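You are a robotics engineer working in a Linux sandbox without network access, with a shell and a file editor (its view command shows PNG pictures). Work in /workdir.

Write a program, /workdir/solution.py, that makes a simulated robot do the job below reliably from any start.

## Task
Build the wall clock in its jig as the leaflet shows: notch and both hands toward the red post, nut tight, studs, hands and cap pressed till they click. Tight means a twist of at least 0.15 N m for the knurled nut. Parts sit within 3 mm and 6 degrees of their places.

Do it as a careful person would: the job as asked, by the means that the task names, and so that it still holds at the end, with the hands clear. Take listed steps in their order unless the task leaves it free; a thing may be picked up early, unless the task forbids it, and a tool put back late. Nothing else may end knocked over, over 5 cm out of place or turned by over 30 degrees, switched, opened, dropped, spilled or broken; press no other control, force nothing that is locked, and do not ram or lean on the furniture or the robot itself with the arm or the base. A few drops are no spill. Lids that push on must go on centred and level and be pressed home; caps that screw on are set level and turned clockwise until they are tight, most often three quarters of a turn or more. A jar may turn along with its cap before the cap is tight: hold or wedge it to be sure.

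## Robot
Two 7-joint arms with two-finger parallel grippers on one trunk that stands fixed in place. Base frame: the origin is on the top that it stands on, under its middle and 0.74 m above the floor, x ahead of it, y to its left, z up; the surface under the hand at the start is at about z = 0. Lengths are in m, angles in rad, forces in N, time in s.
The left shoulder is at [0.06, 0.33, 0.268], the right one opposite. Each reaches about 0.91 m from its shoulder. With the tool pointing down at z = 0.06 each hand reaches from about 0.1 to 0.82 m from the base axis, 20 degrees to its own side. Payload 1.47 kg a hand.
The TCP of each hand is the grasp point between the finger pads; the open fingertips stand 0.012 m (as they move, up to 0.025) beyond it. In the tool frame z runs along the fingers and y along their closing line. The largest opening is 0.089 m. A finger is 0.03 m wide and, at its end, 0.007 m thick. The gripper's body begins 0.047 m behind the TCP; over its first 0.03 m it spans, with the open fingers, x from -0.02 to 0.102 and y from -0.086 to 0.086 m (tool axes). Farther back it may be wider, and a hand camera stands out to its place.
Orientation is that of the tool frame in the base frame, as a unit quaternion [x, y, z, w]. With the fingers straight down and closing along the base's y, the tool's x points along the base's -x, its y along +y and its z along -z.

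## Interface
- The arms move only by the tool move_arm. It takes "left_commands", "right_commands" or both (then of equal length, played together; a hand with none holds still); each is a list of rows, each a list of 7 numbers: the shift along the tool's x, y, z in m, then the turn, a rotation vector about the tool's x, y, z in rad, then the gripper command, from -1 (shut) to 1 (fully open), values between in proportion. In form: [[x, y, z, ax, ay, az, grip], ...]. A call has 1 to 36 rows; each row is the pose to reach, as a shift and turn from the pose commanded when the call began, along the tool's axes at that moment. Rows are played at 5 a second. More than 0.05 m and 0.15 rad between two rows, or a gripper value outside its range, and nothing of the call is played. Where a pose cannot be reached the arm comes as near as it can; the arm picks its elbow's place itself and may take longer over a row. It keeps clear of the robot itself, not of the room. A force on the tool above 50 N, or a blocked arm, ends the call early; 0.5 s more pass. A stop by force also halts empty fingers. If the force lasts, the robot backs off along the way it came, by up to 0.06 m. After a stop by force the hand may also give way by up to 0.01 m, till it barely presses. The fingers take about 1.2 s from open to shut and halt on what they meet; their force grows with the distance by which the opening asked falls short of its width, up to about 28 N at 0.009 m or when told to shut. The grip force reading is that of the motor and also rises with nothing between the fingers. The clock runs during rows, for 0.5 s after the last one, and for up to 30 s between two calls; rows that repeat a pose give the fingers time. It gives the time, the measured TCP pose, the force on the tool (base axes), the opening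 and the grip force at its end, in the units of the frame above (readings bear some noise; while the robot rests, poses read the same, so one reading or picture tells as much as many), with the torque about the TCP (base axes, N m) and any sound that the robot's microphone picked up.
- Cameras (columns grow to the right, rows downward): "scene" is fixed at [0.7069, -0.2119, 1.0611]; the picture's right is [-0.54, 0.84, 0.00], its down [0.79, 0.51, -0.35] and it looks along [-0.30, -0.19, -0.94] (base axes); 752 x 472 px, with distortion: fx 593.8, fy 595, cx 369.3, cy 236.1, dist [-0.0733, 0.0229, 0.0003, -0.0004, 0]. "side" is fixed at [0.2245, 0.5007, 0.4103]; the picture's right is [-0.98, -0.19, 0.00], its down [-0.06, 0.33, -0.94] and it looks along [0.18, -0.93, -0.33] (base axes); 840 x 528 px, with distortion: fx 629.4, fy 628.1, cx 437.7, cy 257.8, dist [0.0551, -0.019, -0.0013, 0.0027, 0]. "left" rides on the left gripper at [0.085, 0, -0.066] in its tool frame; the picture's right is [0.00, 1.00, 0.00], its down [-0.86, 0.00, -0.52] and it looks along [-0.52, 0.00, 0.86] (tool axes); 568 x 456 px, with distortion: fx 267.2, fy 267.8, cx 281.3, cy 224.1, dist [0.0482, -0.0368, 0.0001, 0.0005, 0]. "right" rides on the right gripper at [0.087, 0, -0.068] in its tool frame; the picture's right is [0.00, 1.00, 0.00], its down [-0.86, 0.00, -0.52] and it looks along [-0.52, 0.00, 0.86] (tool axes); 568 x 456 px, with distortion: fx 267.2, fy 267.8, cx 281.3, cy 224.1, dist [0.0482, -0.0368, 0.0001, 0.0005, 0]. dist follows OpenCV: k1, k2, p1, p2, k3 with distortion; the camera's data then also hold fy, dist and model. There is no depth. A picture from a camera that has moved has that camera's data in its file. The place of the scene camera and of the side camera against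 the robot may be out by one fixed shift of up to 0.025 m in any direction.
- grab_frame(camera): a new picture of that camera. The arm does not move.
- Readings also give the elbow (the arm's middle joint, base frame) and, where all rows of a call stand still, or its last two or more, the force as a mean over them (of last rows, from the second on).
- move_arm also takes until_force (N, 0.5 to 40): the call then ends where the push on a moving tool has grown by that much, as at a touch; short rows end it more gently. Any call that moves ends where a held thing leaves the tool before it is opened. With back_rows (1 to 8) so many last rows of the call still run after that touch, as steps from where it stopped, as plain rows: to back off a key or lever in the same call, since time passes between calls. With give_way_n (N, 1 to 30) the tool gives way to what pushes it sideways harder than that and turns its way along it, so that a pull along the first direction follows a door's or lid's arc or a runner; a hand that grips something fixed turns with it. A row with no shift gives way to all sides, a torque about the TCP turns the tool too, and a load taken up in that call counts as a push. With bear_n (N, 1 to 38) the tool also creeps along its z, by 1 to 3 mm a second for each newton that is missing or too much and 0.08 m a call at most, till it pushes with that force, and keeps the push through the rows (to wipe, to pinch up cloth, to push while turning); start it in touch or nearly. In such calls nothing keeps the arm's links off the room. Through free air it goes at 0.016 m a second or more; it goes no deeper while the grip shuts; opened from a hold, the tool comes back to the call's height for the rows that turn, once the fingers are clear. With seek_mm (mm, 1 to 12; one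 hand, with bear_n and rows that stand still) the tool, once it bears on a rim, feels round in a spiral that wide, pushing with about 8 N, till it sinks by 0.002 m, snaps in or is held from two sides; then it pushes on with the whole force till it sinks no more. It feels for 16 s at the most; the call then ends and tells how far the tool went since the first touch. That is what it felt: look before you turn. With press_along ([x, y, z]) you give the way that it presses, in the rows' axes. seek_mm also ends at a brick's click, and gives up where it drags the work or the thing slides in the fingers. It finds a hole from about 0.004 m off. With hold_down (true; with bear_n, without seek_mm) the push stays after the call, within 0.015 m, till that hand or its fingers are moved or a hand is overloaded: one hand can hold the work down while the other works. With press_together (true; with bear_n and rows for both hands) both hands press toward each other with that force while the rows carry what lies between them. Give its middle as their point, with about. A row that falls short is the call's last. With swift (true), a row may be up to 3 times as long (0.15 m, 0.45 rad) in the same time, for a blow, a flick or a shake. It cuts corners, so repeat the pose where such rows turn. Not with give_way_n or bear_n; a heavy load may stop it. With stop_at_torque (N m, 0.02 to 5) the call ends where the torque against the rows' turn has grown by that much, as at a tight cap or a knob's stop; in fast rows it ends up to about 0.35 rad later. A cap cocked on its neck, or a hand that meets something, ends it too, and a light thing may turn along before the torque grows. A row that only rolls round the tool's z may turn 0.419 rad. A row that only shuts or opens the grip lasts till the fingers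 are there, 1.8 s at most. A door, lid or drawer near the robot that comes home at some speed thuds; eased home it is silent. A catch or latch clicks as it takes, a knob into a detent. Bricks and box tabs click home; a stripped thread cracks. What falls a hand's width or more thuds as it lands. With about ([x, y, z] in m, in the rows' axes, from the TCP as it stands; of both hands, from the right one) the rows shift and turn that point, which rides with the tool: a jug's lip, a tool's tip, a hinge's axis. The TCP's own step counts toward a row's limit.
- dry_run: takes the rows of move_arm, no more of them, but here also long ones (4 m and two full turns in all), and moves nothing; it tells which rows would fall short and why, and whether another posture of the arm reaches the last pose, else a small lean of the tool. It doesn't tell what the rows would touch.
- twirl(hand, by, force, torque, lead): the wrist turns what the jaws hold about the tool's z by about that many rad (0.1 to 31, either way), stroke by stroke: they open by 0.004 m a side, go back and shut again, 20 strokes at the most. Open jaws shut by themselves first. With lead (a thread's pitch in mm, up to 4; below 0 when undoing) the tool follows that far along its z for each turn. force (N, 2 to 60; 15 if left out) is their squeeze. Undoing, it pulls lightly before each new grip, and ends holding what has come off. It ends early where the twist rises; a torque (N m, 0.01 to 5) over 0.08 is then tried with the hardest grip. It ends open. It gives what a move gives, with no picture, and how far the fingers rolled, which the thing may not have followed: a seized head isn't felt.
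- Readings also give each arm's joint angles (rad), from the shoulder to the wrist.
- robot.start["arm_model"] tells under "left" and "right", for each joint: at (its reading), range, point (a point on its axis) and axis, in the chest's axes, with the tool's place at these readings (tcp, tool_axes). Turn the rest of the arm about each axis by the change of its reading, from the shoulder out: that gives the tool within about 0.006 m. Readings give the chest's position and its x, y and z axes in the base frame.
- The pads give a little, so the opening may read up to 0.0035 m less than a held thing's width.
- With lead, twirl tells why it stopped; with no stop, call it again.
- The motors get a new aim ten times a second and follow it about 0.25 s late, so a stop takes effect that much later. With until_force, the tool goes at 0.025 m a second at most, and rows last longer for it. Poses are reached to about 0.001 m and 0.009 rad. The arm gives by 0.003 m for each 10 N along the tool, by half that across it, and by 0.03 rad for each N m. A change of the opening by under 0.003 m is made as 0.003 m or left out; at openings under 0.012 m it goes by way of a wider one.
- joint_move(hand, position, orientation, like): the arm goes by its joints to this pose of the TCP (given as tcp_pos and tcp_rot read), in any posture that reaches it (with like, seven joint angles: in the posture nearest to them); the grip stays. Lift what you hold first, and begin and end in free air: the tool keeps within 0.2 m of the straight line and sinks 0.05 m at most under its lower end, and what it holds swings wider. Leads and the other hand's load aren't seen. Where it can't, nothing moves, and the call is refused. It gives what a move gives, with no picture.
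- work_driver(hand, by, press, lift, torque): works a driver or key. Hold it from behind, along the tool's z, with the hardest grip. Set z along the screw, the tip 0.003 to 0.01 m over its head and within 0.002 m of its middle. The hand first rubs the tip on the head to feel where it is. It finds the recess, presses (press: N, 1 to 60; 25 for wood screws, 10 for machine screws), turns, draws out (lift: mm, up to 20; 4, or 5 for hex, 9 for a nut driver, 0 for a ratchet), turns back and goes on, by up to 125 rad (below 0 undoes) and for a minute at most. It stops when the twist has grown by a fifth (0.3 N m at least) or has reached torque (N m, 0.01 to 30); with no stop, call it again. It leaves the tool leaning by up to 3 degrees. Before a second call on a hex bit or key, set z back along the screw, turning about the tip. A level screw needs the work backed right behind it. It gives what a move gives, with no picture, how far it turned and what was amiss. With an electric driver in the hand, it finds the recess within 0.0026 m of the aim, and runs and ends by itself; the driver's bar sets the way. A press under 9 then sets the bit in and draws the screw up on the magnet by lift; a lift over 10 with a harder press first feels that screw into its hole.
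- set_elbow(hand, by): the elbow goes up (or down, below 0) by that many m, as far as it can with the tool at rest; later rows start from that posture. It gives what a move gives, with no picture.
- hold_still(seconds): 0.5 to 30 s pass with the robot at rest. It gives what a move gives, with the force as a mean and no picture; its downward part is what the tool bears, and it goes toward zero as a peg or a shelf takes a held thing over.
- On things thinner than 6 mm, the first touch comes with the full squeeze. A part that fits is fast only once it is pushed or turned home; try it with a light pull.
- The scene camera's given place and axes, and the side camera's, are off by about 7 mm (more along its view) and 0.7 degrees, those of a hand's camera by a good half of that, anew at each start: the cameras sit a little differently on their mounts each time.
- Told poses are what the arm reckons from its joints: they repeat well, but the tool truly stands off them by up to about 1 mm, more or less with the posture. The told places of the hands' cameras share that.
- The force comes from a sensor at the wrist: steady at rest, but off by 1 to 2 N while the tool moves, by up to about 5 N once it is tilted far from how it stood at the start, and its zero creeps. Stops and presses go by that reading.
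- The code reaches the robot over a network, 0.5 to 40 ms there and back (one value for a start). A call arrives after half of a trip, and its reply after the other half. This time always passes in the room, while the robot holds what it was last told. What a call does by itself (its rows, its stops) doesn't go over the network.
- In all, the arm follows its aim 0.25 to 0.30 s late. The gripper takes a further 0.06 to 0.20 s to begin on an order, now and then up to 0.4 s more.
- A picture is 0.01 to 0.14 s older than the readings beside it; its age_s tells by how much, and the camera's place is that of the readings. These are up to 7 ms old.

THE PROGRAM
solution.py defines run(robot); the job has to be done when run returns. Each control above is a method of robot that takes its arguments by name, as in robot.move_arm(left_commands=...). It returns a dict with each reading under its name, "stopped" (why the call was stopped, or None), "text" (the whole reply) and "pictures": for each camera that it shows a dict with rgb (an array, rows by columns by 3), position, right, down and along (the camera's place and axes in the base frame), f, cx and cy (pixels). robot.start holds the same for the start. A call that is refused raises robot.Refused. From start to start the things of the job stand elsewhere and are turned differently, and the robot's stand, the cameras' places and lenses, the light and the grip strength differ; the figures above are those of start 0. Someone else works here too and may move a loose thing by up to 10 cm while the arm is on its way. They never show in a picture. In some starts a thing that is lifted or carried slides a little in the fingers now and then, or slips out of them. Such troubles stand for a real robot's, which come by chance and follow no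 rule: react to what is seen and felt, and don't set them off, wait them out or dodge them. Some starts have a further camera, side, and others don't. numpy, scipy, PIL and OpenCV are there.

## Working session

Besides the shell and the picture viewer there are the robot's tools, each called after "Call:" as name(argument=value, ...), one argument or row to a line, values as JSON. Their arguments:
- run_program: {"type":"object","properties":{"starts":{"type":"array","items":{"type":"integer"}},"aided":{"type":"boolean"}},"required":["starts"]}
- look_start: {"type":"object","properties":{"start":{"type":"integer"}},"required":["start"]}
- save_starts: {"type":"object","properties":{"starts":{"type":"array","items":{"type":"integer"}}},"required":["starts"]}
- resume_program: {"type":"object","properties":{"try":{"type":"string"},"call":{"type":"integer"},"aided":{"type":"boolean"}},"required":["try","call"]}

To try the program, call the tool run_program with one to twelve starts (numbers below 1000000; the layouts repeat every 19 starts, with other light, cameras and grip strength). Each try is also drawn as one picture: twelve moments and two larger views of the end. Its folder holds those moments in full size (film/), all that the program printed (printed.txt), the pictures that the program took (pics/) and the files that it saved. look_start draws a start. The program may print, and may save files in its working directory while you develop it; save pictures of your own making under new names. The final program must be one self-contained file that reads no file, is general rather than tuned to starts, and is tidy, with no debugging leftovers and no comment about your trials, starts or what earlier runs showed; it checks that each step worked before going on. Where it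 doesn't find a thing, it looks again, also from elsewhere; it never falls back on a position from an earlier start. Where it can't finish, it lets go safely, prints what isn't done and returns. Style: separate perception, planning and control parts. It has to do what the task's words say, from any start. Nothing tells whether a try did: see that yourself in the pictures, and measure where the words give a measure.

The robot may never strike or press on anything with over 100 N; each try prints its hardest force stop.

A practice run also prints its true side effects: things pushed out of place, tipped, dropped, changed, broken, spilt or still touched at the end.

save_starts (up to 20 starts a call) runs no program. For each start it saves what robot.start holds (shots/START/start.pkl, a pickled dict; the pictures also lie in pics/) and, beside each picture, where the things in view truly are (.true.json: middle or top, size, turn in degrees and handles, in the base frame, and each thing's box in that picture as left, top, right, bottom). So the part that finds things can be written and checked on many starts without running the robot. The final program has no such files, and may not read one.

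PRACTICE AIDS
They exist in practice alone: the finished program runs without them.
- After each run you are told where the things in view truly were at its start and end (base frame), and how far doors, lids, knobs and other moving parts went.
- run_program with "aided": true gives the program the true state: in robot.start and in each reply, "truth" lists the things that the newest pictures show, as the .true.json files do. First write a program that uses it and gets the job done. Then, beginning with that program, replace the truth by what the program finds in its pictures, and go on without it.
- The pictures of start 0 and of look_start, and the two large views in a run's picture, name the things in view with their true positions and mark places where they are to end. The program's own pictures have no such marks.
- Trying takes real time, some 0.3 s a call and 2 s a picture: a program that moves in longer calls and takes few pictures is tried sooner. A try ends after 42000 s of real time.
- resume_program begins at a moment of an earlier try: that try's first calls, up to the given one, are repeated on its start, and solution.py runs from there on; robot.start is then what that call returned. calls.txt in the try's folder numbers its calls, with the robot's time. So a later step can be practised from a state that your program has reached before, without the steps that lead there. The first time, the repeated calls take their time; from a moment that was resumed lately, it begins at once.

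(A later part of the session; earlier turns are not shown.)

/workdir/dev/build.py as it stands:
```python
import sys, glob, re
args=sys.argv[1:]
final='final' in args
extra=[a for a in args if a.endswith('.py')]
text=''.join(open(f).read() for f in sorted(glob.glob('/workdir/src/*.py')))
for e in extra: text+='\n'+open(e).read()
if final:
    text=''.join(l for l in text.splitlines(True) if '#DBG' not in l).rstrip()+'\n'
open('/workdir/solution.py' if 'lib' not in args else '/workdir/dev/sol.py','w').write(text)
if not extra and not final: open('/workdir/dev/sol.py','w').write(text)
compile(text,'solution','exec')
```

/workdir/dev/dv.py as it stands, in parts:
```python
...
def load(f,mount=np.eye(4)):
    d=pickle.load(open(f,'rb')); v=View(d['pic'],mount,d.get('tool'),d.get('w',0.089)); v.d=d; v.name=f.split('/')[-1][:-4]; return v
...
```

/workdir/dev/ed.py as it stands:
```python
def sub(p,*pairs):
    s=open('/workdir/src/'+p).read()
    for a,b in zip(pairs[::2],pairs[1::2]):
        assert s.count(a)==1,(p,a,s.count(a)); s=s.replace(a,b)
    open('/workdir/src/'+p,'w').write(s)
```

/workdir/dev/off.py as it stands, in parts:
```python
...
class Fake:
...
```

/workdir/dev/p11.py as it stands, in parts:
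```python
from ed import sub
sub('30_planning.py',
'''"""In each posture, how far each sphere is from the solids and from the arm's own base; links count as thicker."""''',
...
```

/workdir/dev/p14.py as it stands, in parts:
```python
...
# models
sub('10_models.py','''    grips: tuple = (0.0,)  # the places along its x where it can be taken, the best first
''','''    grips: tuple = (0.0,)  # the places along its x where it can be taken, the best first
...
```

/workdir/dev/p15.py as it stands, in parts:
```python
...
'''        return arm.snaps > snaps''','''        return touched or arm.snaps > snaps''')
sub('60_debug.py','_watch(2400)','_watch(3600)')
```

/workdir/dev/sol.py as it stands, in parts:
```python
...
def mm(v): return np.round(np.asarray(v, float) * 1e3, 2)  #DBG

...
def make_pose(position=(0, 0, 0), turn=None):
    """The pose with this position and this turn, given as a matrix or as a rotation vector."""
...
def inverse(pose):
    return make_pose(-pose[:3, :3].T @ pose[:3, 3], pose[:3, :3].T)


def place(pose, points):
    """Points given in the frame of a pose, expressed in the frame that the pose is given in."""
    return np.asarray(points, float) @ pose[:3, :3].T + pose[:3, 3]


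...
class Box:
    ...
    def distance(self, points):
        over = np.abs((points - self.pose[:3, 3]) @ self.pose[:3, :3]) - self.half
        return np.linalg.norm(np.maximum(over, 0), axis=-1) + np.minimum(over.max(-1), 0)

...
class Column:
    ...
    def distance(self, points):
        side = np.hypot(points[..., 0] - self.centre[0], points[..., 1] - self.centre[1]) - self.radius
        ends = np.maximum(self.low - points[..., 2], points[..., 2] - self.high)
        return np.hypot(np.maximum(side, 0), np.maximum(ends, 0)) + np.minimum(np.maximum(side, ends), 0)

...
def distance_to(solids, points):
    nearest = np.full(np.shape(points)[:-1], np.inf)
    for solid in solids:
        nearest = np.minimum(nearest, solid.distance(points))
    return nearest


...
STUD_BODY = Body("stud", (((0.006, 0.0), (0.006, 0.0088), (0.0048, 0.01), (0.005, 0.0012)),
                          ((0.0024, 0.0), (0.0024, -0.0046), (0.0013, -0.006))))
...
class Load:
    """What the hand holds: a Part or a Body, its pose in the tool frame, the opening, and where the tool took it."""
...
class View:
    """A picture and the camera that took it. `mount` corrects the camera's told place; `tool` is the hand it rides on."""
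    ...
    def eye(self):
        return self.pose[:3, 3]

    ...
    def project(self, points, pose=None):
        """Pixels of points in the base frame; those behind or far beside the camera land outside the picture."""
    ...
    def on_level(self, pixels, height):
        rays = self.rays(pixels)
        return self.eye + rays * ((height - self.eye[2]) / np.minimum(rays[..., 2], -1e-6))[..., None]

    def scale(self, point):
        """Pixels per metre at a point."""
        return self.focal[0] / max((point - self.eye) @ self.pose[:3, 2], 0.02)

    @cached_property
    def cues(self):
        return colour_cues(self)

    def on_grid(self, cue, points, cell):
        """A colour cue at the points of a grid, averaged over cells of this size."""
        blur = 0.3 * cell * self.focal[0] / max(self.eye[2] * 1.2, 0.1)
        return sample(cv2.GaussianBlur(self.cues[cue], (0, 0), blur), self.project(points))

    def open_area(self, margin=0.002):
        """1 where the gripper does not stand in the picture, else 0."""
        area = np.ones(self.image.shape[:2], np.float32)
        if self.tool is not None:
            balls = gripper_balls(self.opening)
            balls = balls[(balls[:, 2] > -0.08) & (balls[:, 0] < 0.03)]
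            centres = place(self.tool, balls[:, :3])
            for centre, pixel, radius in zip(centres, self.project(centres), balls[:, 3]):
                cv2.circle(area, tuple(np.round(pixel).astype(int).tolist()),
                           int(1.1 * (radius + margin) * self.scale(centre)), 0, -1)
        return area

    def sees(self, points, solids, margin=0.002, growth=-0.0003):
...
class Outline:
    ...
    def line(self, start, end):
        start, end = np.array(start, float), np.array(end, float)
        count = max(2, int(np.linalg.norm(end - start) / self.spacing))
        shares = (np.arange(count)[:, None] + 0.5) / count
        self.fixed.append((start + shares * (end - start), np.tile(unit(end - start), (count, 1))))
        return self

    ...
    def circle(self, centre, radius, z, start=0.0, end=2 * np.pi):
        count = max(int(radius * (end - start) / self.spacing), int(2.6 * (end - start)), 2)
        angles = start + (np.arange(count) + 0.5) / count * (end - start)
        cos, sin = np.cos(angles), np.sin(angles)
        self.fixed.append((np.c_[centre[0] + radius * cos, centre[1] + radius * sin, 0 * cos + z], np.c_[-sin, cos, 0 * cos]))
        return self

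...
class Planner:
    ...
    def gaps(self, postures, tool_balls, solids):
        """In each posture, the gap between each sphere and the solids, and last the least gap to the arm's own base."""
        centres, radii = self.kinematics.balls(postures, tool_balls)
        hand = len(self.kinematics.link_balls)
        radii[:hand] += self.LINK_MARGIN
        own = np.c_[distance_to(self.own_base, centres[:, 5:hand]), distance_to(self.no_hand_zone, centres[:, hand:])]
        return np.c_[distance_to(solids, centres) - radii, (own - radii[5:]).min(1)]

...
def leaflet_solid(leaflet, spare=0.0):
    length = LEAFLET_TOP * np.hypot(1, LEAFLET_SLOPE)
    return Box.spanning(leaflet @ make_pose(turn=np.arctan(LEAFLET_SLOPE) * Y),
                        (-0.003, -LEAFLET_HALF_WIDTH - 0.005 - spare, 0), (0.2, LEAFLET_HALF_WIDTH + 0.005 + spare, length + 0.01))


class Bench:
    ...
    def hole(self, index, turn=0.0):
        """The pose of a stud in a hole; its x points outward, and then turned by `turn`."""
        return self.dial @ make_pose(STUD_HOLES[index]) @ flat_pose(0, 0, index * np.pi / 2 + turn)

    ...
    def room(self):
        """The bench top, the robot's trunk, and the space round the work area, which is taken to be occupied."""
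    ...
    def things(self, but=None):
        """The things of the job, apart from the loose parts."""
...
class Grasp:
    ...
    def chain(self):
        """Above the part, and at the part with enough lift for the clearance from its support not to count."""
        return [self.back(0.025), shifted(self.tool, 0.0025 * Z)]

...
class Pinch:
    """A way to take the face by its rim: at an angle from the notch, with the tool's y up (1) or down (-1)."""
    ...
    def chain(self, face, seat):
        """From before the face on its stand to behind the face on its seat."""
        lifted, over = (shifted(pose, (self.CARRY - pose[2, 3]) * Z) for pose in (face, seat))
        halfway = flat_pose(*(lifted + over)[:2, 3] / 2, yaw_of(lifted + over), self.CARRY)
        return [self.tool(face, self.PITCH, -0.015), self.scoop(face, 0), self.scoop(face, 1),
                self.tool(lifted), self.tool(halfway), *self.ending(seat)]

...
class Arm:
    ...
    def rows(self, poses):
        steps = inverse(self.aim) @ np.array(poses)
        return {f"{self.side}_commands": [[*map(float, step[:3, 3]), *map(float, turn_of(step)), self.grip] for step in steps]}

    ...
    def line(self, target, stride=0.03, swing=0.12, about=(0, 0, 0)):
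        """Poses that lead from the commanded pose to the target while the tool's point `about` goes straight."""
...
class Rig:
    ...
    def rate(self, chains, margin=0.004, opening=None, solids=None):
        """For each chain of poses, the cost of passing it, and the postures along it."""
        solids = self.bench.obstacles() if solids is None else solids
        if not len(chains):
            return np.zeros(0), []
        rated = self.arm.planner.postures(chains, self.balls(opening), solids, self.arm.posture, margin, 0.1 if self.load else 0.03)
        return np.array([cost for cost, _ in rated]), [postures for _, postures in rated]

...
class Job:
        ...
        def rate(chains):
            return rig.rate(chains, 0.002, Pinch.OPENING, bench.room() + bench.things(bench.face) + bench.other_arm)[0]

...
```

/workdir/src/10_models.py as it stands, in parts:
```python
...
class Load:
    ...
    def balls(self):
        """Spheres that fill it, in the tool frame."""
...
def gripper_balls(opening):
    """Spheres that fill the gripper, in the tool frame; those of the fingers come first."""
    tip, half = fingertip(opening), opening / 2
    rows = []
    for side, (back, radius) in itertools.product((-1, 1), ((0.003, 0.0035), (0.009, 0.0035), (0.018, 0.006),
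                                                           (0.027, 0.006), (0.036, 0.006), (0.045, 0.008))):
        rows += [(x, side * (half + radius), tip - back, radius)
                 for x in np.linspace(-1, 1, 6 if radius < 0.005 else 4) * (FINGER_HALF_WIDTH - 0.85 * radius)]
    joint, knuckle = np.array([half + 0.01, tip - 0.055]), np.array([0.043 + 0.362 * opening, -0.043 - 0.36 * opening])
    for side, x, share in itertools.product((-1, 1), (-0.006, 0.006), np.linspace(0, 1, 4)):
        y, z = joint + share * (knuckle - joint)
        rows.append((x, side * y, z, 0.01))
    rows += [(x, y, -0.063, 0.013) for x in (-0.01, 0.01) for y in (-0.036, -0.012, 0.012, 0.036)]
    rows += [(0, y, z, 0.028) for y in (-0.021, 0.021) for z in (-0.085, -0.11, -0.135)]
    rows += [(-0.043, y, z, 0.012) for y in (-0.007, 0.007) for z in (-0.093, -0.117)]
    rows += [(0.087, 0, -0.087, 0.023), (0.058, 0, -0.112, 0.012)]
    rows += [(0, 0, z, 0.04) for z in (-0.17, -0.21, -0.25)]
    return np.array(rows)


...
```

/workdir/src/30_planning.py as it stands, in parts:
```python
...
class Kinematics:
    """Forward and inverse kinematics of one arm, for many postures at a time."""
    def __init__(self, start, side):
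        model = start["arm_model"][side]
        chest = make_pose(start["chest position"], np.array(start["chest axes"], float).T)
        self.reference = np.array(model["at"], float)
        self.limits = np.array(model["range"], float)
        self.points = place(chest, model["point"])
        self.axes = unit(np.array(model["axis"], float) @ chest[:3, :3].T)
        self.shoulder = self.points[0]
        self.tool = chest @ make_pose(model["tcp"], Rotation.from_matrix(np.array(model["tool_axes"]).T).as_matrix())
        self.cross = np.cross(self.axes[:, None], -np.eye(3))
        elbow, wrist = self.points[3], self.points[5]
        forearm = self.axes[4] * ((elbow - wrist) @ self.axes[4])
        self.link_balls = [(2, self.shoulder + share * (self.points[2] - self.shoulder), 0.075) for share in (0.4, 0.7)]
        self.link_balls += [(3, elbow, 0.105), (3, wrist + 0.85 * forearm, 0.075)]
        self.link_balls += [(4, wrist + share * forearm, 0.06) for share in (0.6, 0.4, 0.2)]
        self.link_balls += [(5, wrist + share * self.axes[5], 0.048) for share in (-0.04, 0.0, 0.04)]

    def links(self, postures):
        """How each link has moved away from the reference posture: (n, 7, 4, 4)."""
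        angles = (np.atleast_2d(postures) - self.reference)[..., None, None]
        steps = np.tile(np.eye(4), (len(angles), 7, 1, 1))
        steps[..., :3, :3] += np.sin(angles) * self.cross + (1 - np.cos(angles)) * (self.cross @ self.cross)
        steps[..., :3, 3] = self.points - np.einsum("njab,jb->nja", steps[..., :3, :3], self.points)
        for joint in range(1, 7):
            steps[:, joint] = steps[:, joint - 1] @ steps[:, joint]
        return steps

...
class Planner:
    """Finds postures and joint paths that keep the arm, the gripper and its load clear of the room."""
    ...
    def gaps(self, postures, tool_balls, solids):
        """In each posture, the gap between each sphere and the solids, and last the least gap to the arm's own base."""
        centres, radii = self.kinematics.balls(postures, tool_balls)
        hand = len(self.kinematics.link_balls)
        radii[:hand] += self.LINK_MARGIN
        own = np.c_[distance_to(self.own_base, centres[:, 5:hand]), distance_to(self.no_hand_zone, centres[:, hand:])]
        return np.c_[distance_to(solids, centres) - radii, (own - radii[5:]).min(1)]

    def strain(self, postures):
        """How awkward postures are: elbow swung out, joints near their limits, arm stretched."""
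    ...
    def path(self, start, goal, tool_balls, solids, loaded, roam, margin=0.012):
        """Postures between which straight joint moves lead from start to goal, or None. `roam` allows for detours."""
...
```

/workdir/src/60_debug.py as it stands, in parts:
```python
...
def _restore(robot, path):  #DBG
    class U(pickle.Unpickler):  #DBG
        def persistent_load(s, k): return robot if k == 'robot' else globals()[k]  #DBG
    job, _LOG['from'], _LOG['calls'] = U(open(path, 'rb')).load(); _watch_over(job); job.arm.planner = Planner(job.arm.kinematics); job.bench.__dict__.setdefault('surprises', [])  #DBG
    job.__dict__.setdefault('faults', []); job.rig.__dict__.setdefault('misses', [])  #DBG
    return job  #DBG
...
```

View /workdir/view/out.png

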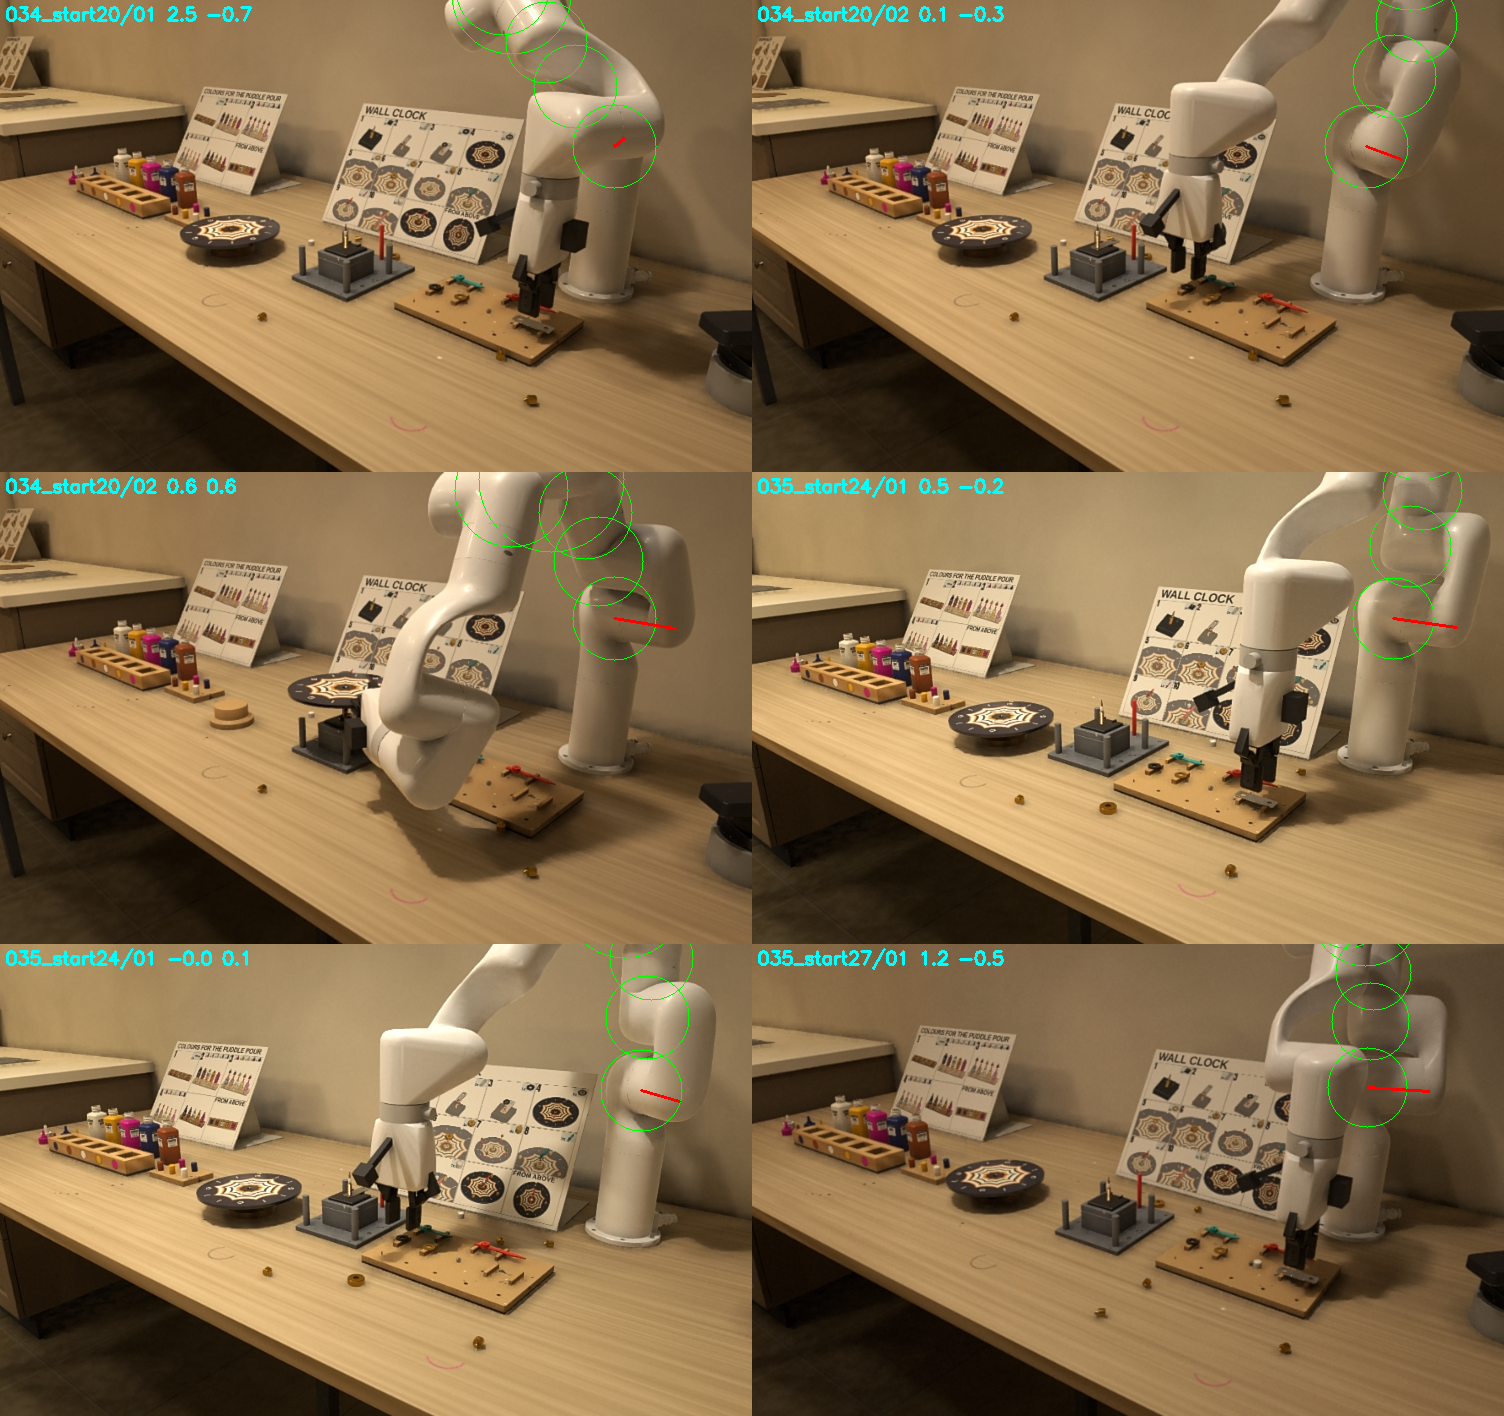

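```bash
cd /workdir && cat > dev/p22.py <<'E'
from ed import sub
sub('30_planning.py',
'''        self.link_balls = [(2, self.shoulder + share * (self.points[2] - self.shoulder), 0.075) for share in (0.4, 0.7)]
        self.link_balls += [(3, elbow, 0.105), (3, wrist + 0.85 * forearm, 0.075)]
        self.link_balls += [(4, wrist + share * forearm, 0.06) for share in (0.6, 0.4, 0.2)]
        self.link_balls += [(5, wrist + share * self.axes[5], 0.048) for share in (-0.04, 0.0, 0.04)]
''','''        upper_arm = self.points[2] - self.shoulder
        self.link_balls = [(1, self.shoulder + 0.085 * self.axes[1] + share * upper_arm, 0.052) for share in (0.0, 0.21, 0.43)]
        self.link_balls += [(2, self.shoulder + share * upper_arm, 0.075) for share in (0.4, 0.7)]
        self.link_balls += [(3, elbow, 0.105), (3, wrist + 0.85 * forearm, 0.075)]
        self.link_balls += [(4, wrist + share * forearm, 0.06) for share in (0.6, 0.4, 0.2)]
        self.link_balls += [(5, wrist + share * self.axes[5], 0.048) for share in (-0.04, 0.0, 0.04)]
        self.link_balls += [(5, (wrist + place(self.tool, -0.2 * Z)) / 2 - 0.02 * self.axes[5], 0.04)]
''',
'''        hand = len(self.kinematics.link_balls)
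        radii[:hand] += self.LINK_MARGIN
        own = np.c_[distance_to(self.own_base, centres[:, 5:hand]), distance_to(self.no_hand_zone, centres[:, hand:])]
        return np.c_[distance_to(solids, centres) - radii, (own - radii[5:]).min(1)]
''','''        hand = len(self.kinematics.link_balls)
        wrist = hand - 6
        radii[:hand] += self.LINK_MARGIN
        own = np.c_[distance_to(self.own_base, centres[:, wrist:hand]), distance_to(self.no_hand_zone, centres[:, hand:])]
        return np.c_[distance_to(solids, centres) - radii, (own - radii[wrist:]).min(1)]
''')
sub('10_models.py',
'''    rows += [(0, 0, z, 0.04) for z in (-0.17, -0.21, -0.25)]
''','''    rows += [(0, 0, -0.17, 0.04), (0, 0, -0.215, 0.042), (0, 0, -0.262, 0.046)]
''')
sub('60_debug.py','''job.arm.planner = Planner(job.arm.kinematics)''','''job.arm.kinematics.link_balls = Kinematics(robot.start if 'arm_model' in robot.start else pickle.load(open('/workdir/shots/%d/start.pkl' % (int(path.split('start')[1].split('/')[0]) % 19), 'rb')), job.arm.side).link_balls; job.arm.planner = Planner(job.arm.kinematics)''')
E
cd dev && python3 p22.py && cd .. && python3 dev/build.py lib && cat > dev/t71.py <<'E'
import pickle,glob,numpy as np,collections,re
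np.set_printoptions(precision=2,suppress=True,linewidth=200)
from off import *
job=sol._restore(Fake(8),'/workdir/runs/041_start8/state_09.pk'); K=job.arm.kinematics
print(K.points[2]-K.shoulder, K.reference)
q=pickle.load(open(sorted(glob.glob('/workdir/runs/041_start8/108[5-9]*.pkl'))[0],'rb'))['q']; print(q)
c,r=K.balls(q,np.zeros((0,4))); print(mm(leaflet_solid(job.bench.leaflet).distance(c[0])-r))
for d in sorted(glob.glob('/workdir/runs/03[5-9]*')+glob.glob('/workdir/runs/04*')):
    k=int(d.split('start')[1])%19
    r=Fake(k); rows=collections.defaultdict(list)
    job=sol._restore(r,sorted(glob.glob(d+'/state_*.pk'))[0])
    arm=job.arm; L=leaflet_solid(job.bench.leaflet)
    for f in sorted(glob.glob(d+'/0*.pkl')):
        s=pickle.load(open(f,'rb'))
        if 'q' not in s: continue
        c,rad=arm.kinematics.balls(s['q'],gripper_balls(.03)[-3:])
        rows[f.split('_')[-1][:-4]].append(L.distance(c[0])-rad)
    o={n:np.min(v,0) for n,v in rows.items()}
    a=np.array(list(o.values())); n=list(o)
    if a.min()<.03: print(d[14:],k,' '.join('%d:%d(%s)'%(j,1e3*a[:,j].min(),n[a[:,j].argmin()][:4]) for j in range(a.shape[1]) if a[:,j].min()<.04))
E
cd dev; python3 t71.py
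```

```text
[-0.036   0.1089  0.2697] [-1.2517 -0.4021  0.724   2.1239  0.2695  1.335   2.5082]
[ 2.194 -1.012 -0.456  2.553 -0.555  1.649  1.974]
[ 38.47  -3.02   9.18  38.41  61.45 112.27 226.48 256.58 272.32 299.66 372.85 349.06 328.03 377.84]
035_start24 5 9:32(asid) 10:15(asid) 13:30(asid)
035_start25 6 15:20(aim) 16:-7(aim)
035_start27 8 0:16(surv) 1:24(surv) 5:36(aim) 10:30(aim)
035_start28 9 15:26(aim) 16:-7(aim)
036_start22 3 14:32(aim) 15:13(aim) 16:8(stop)
036_start30 11 11:30(aim) 12:20(aim) 13:25(aim) 16:25(aim)
036_start32 13 15:21(aim) 16:14(aim)
036_start33 14 16:20(aim)
036_start34 15 10:27(insp) 13:35(insp)
036_start35 16 9:39(stop) 10:-34(stop) 11:-15(stop) 12:18(stop) 13:-21(stop) 14:27(aim) 15:12(stop) 16:16(stop)
036_start36 17 0:25(surv) 1:33(surv) 5:32(aim) 9:37(aim)
036_start37 18 1:27(surv)
037_start21 2 12:37(stop) 15:25(stop) 16:26(stop)
037_start31 12 2:33(surv) 3:31(surv) 4:-7(surv)
037_start32 13 15:21(aim) 16:3(stop)
037_start33 14 15:37(aim) 16:13(aim)
037_start37 18 1:28(surv)
037_start45 7 10:19(asid) 11:6(asid) 12:-5(asid)
038_start21 2 11:34(x) 12:11(x) 13:22(x) 14:32(x) 15:3(x) 16:2(x)
039_start4 4 12:26(aim) 14:10(aim) 15:12(aim) 16:32(aim)
040_start32 13 15:22(aim) 16:15(aim)
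040_start33 14 16:19(aim)
040_start37 18 1:25(surv)
040_start45 7 10:18(asid) 11:6(asid) 12:-6(asid)
041_start11 11 16:26(aim)
041_start2 2 14:34(aim) 15:21(aim) 16:33(aim)
041_start5 5 0:35(surv) 1:29(surv)
041_start8 8 0:8(surv) 1:21(surv) 5:28(aim) 9:32(aim) 10:25(aim)
041_start9 9 12:39(aim) 15:25(aim) 16:-10(aim)
```

```bash
cd /workdir && cat > dev/p23.py <<'E'
from ed import sub
s=open('/workdir/src/30_planning.py').read()
a=s.index("        elbow, wrist = self.points[3], self.points[5]"); b=s.index("    def links(self")
s=s[:a]+'''
    @cached_property
    def link_balls(self):
        """Spheres that fill the links: the joint that each follows, its centre in the reference posture and its radius."""
        shoulder, elbow, wrist = self.points[[0, 3, 5]]
        upper_arm, forearm = self.points[2] - shoulder, self.axes[4] * ((elbow - wrist) @ self.axes[4])
        return [*[(1, shoulder + 0.085 * self.axes[1] + share * upper_arm, 0.052) for share in (0.0, 0.21, 0.43)],
                *[(2, shoulder + share * upper_arm, 0.075) for share in (0.4, 0.7)],
                (3, elbow, 0.105), (3, wrist + 0.85 * forearm, 0.075),
                *[(4, wrist + share * forearm, 0.06) for share in (0.6, 0.4, 0.2)],
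                *[(5, wrist + share * self.axes[5], 0.048) for share in (-0.04, 0.0, 0.04)],
                (5, (wrist + place(self.tool, -0.2 * Z)) / 2 - 0.02 * self.axes[5], 0.04)]

'''+s[b:]
open('/workdir/src/30_planning.py','w').write(s)
s=open('/workdir/src/60_debug.py').read()
a=s.index("job.arm.kinematics.link_balls = "); b=s.index("job.arm.planner = Planner")
s=s[:a]+"job.arm.kinematics.__dict__.pop('link_balls', None); "+s[b:]
open('/workdir/src/60_debug.py','w').write(s)
E
cd dev && python3 p23.py && cd .. && python3 dev/build.py lib && cat > dev/t70.py <<'E'
import pickle,glob,numpy as np,sys
from off import *
import cv2
T=[]
fs=['034_start20','040_start29','039_start31','040_start33','041_start8','040_start26']
for d in fs:
  for pat in ('heldface','scene'):
    d_='/workdir/runs/'+d; f=sorted(glob.glob(d_+'/0*%s.pkl'%pat))[0]
    s=pickle.load(open(f,'rb')); k=int(d.split('start')[1])%19
    job=sol._restore(Fake(k),sorted(glob.glob(d_+'/state_*.pk'))[-1]); K=job.arm.kinematics
    m=getattr(job.scout,'scene_mount',None)
    v=View(s['pic'],m) if m is not None else View(s['pic'])
    im=np.ascontiguousarray(s['pic']['rgb'][...,::-1])
    c,rad=K.balls(s['q'],gripper_balls(.03)[-3:])
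    L=K.links(s['q'])[0]; ax=L[5,:3,:3]@K.axes[5]; w=c[0,11]
    for cc,rr in zip(c[0],rad):
        pp=v.project(cc[None])[0]; dd=np.linalg.norm(cc-v.eye)
        cv2.circle(im,tuple(int(x) for x in pp),int(s['pic']['f']*rr/dd),(0,255,0),1)
    a,b=v.project(np.array([w,w+.1*ax])).astype(int)
    cv2.line(im,tuple(a),tuple(b),(0,0,255),2)
    p=v.project(((c[0,9]+c[0,11])/2)[None])[0].astype(int)
    im=cv2.copyMakeBorder(im,200,200,200,200,0)
    x,y=np.clip(p[0],0,im.shape[1]-400),np.clip(p[1],0,im.shape[0]-400)
    T.append(im[y:y+400,x:x+400])
cv2.imwrite('/workdir/view/out.png',np.vstack([np.hstack(T[i:i+4]) for i in range(0,len(T),4)]))
E
cd dev; python3 t70.py; python3 t71.py
```

```text
[-0.036   0.1089  0.2697] [-1.2517 -0.4021  0.724   2.1239  0.2695  1.335   2.5082]
[ 2.194 -1.012 -0.456  2.553 -0.555  1.649  1.974]
[ 38.47  -3.02   9.18  38.41  61.45 112.27 226.48 256.58 272.32 299.66 372.85 349.06 328.03 377.84]
035_start24 5 0:36(surv) 1:29(surv)
035_start25 6 12:35(aim) 15:20(aim) 16:-7(aim)
035_start27 8 0:10(surv) 1:22(surv) 5:27(aim) 9:30(aim) 10:23(aim)
035_start28 9 15:26(aim) 16:-7(aim)
036_start22 3 12:25(stop) 14:32(aim) 15:13(aim) 16:8(stop)
036_start30 11 16:25(aim)
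036_start32 13 15:21(aim) 16:14(aim)
036_start33 14 16:20(aim)
036_start35 16 12:23(stop) 14:27(aim) 15:12(stop) 16:16(stop)
036_start36 17 0:27(surv) 1:31(surv) 10:27(aim)
037_start21 2 15:25(stop) 16:26(stop)
037_start31 12 4:26(surv)
037_start32 13 15:21(aim) 16:3(stop)
037_start33 14 15:37(aim) 16:13(aim)
037_start45 7 12:29(asid)
038_start21 2 12:22(x) 14:32(x) 15:3(x) 16:2(x)
039_start4 4 12:26(aim) 14:10(aim) 15:12(aim) 16:32(aim)
040_start32 13 15:22(aim) 16:15(aim)
040_start33 14 16:19(aim)
040_start45 7 12:28(asid)
041_start11 11 16:26(aim)
041_start2 2 14:34(aim) 15:21(aim) 16:33(aim)
041_start5 5 0:35(surv) 1:29(surv)
041_start8 8 0:8(surv) 1:21(surv) 5:28(aim) 9:32(aim) 10:25(aim)
041_start9 9 12:39(aim) 15:25(aim) 16:-10(aim)
```

View /workdir/view/out.png

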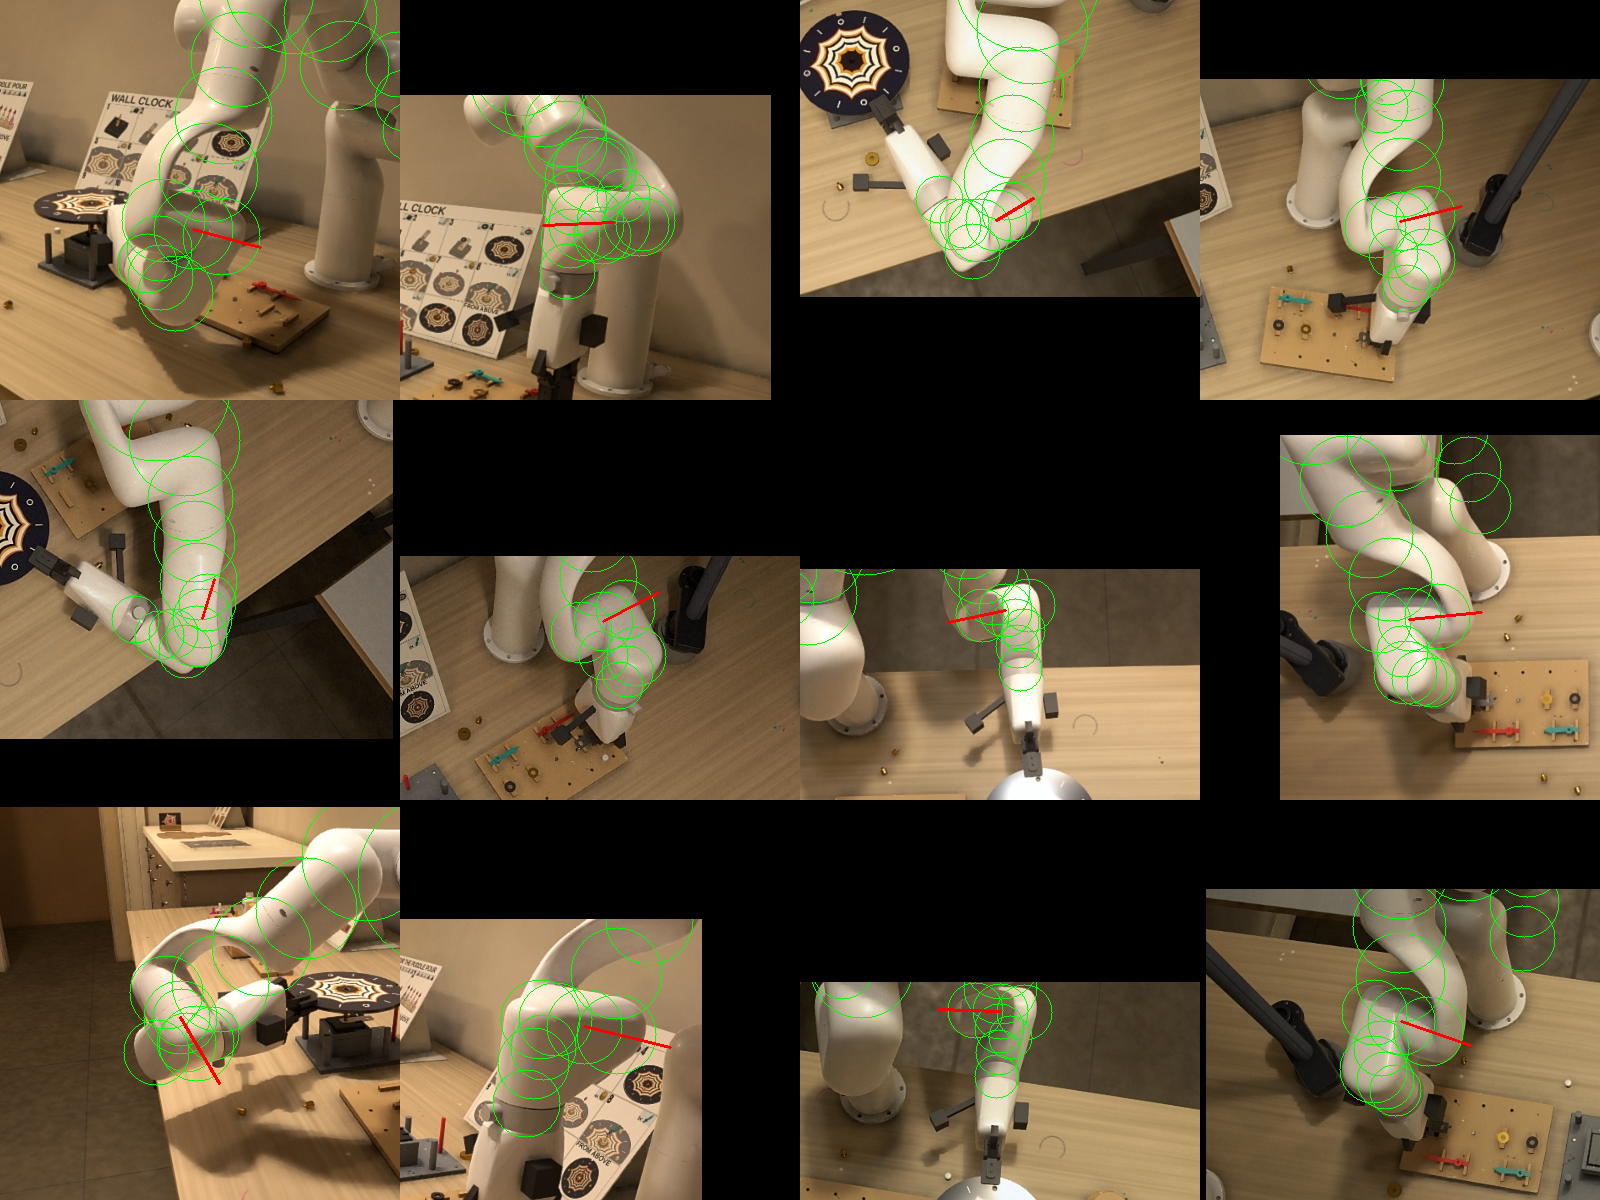

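```bash
cd /workdir && cat > dev/p24.py <<'E'
s=open('/workdir/src/30_planning.py').read()
a=s.index("        shoulder, elbow, wrist = self.points[[0, 3, 5]]"); b=s.index("    def links(self")
s=s[:a]+'''        shoulder, elbow, wrist = self.points[[0, 3, 5]]
        upper_arm, forearm = self.points[2] - shoulder, self.axes[4] * ((elbow - wrist) @ self.axes[4])
        beside_shoulder, beside_wrist = self.axes[[1, 5]] * np.sign(self.axes[0, 2])  # the arms are mirror images
        return [*[(1, shoulder + 0.085 * beside_shoulder + share * upper_arm, 0.052) for share in (0.0, 0.21, 0.43)],
                *[(2, shoulder + share * upper_arm, 0.075) for share in (0.4, 0.7)],
                (3, elbow, 0.105), (3, wrist + 0.85 * forearm, 0.075), (4, wrist + 0.6 * forearm, 0.06),
                (4, wrist + 0.44 * forearm - 0.025 * beside_wrist, 0.052),
                *[(4, wrist + share * forearm - 0.058 * beside_wrist, 0.042) for share in (0.3, 0.15)],
                *[(5, wrist + share * beside_wrist, 0.048) for share in (-0.045, 0.0, 0.04)],
                (5, (wrist + place(self.tool, -0.2 * Z)) / 2 + 0.02 * beside_wrist, 0.04)]

'''+s[b:]
open('/workdir/src/30_planning.py','w').write(s)
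E
cd dev && python3 p24.py && cd .. && python3 dev/build.py lib && cd dev && sed -i 's/w=c\[0,11\]/w=c[0,12]/; s/(c\[0,9\]+c\[0,11\])\/2/(c[0,10]+c[0,12])\/2/' t70.py && python3 t70.py
```

```text
(no output)
```

View /workdir/view/out.png

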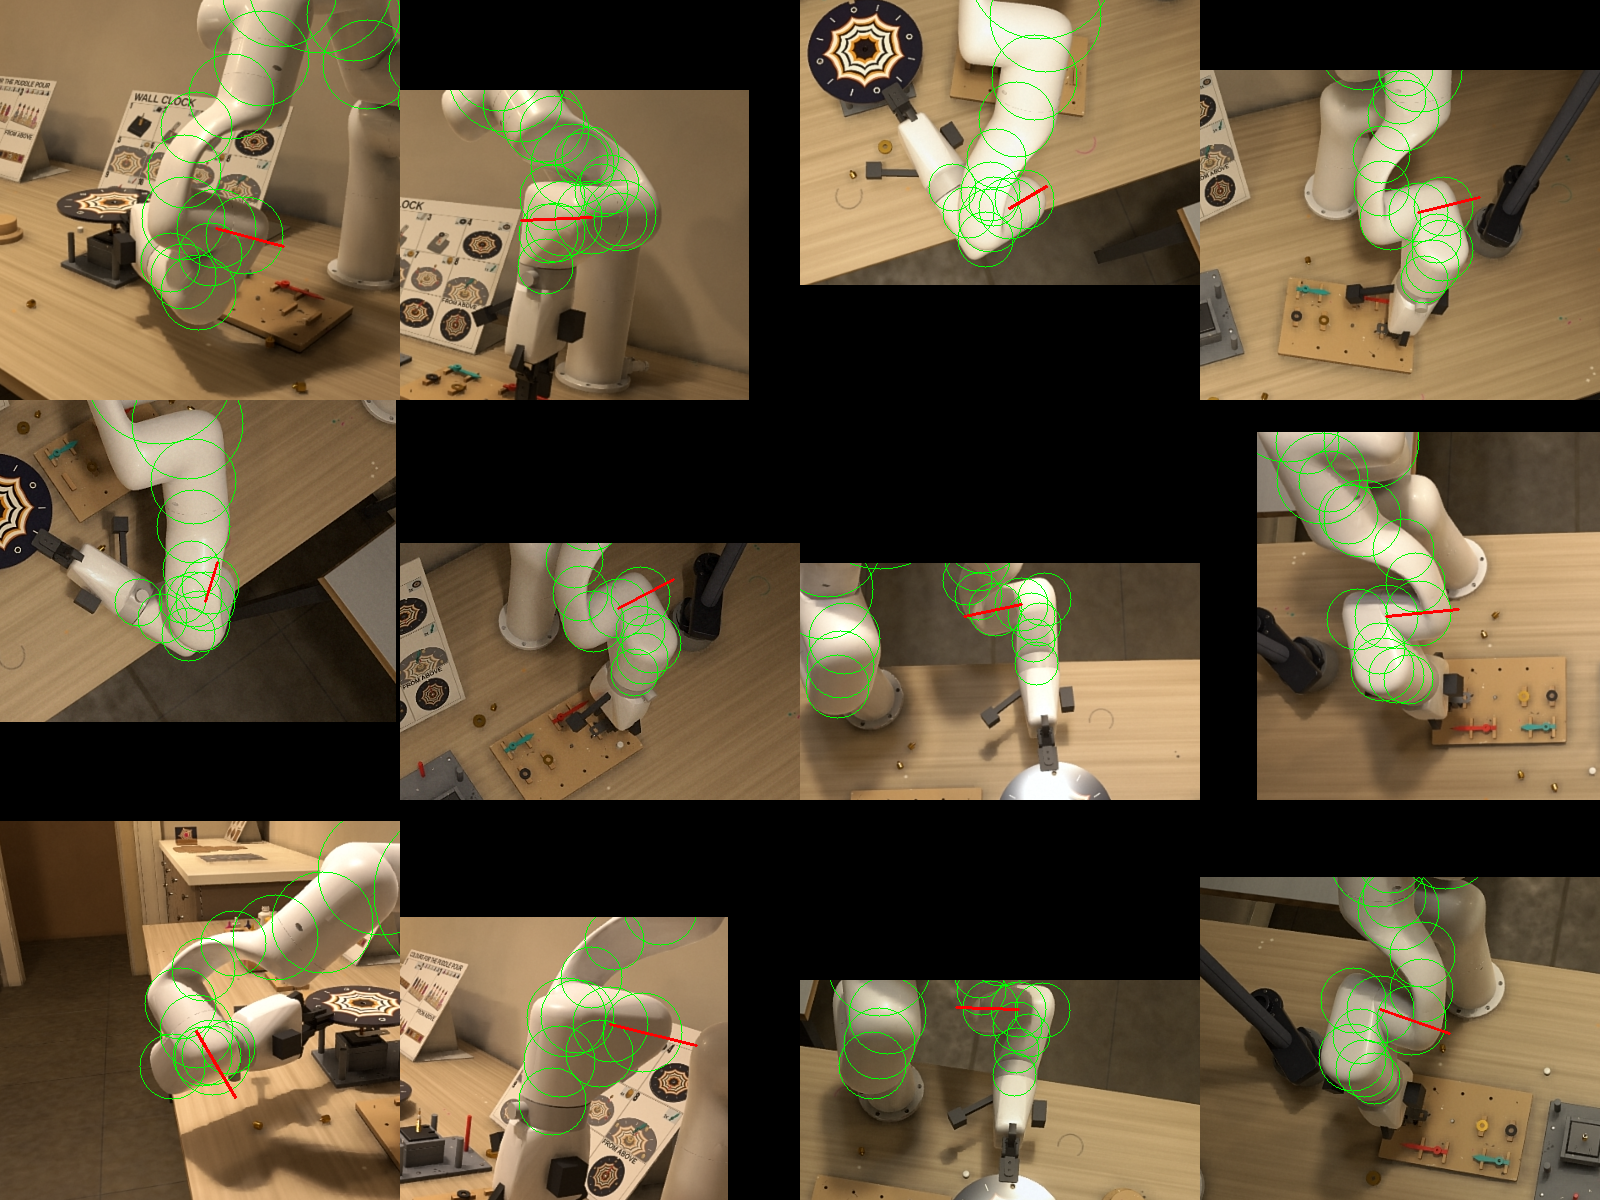

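```bash
cd /workdir && cat > dev/t72.py <<'E'
import pickle,glob,numpy as np,collections,re,itertools
np.set_printoptions(precision=2,suppress=True,linewidth=200)
from off import *
done=set()
for d in sorted(glob.glob('/workdir/runs/03[4-9]*')+glob.glob('/workdir/runs/04*'),reverse=True):
    k=int(d.split('start')[1])%19
    aims=sorted(glob.glob(d+'/0*aim.pkl'))
    import os
    if k in done or not aims or not os.path.exists(d+'/state_09.pk') or not os.path.exists(d+'/state_05.pk'): continue
    done.add(k)
    job=sol._restore(Fake(k),d+'/state_09.pk'); rig,bench=job.rig,job.bench
    s=pickle.load(open(aims[0],'rb')); held=s['load'][1]
    rig.load=Load(STUD_BODY,held,.012,np.eye(4))
    ways=list(itertools.product(range(4), np.radians(np.arange(-60, 61, 12))))
    chains=[[bench.hole(*way) @ make_pose((back, 0, height)) @ inverse(held) for back, height in ((0.03, 0.022), (0, 0.02), (0, 0.004))] for way in ways]
    c,P=rig.rate(chains,.001,.012); b=np.argmin(c)
    L=leaflet_solid(bench.leaflet); g=rig.arm.planner.gaps(np.array(P[b]),rig.balls(.012),[L])[:,:-1].min()
    out='%2d %s stud n %s best %.2f hole %d turn %d leafgap %d'%(k,d[14:],np.isfinite(c).reshape(4,-1).sum(1),c[b],ways[b][0],np.degrees(ways[b][1]),1e3*g)
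    job=sol._restore(Fake(k),d+'/state_05.pk'); rig,bench=job.rig,job.bench
    pinches=[Pinch(a,s) for a in np.radians(np.arange(20,341,5)) for s in (1,-1)]
    c=rig.rate([p.chain(bench.face,bench.face_seat) for p in pinches],.002,Pinch.OPENING,bench.room()+bench.things(bench.face)+bench.other_arm)[0]
    print(out,'| pinch n',np.isfinite(c).sum(),'best %.2f'%c.min(),flush=True)
print(sorted(set(range(19))-done))
E
cd dev; time python3 t72.py
```

```text
 9 041_start9 stud n [0 3 8 4] best 0.66 hole 1 turn 59 leafgap 221 | pinch n 14 best 0.15
 8 041_start8 stud n [0 0 4 6] best 0.62 hole 2 turn 48 leafgap 127 | pinch n 5 best 0.13
 6 041_start6 stud n [ 0  1 11  4] best 0.84 hole 2 turn -24 leafgap 302 | pinch n 8 best 0.13
 5 041_start5 stud n [0 0 4 6] best 0.45 hole 2 turn 48 leafgap 115 | pinch n 3 best 0.12
 3 041_start3 stud n [0 2 9 3] best 0.74 hole 3 turn 48 leafgap 6 | pinch n 18 best 0.12
 2 041_start2 stud n [0 3 5 4] best 0.65 hole 1 turn 12 leafgap 176 | pinch n 10 best 0.13
11 041_start11 stud n [0 3 8 1] best 0.93 hole 1 turn 48 leafgap 207 | pinch n 22 best 0.15
 1 041_start1 stud n [0 0 4 6] best 0.78 hole 2 turn 48 leafgap 199 | pinch n 4 best 0.11
 7 040_start45 stud n [0 1 7 3] best 0.94 hole 3 turn 36 leafgap 41 | pinch n 2 best 0.25
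18 040_start37 stud n [0 0 3 5] best 0.73 hole 2 turn 48 leafgap 102 | pinch n 2 best 0.15
14 040_start33 stud n [0 2 8 5] best 0.74 hole 3 turn 48 leafgap 19 | pinch n 12 best 0.14
13 040_start32 stud n [0 4 5 4] best 0.89 hole 3 turn 48 leafgap 6 | pinch n 10 best 0.15
10 040_start29 stud n [0 0 5 4] best 0.46 hole 2 turn 36 leafgap 244 | pinch n 10 best 0.14
 4 039_start4 stud n [0 1 8 4] best 0.82 hole 1 turn 59 leafgap 208 | pinch n 22 best 0.12
12 039_start31 stud n [0 0 4 6] best 0.66 hole 2 turn 48 leafgap 166 | pinch n 3 best 0.12
17 036_start36 stud n [0 2 5 3] best 0.62 hole 2 turn 36 leafgap 152 | pinch n 12 best 0.12
16 036_start35 stud n [ 0  1 10  5] best 0.79 hole 2 turn -36 leafgap 296 | pinch n 22 best 0.13
15 036_start34 stud n [0 0 5 4] best 0.66 hole 2 turn 36 leafgap 217 | pinch n 8 best 0.13
 0 034_start19 stud n [0 0 5 4] best 0.46 hole 2 turn 36 leafgap 227 | pinch n 8 best 0.12
[]
real	1m19.621s
user	1m17.696s
sys	0m0.712s
```

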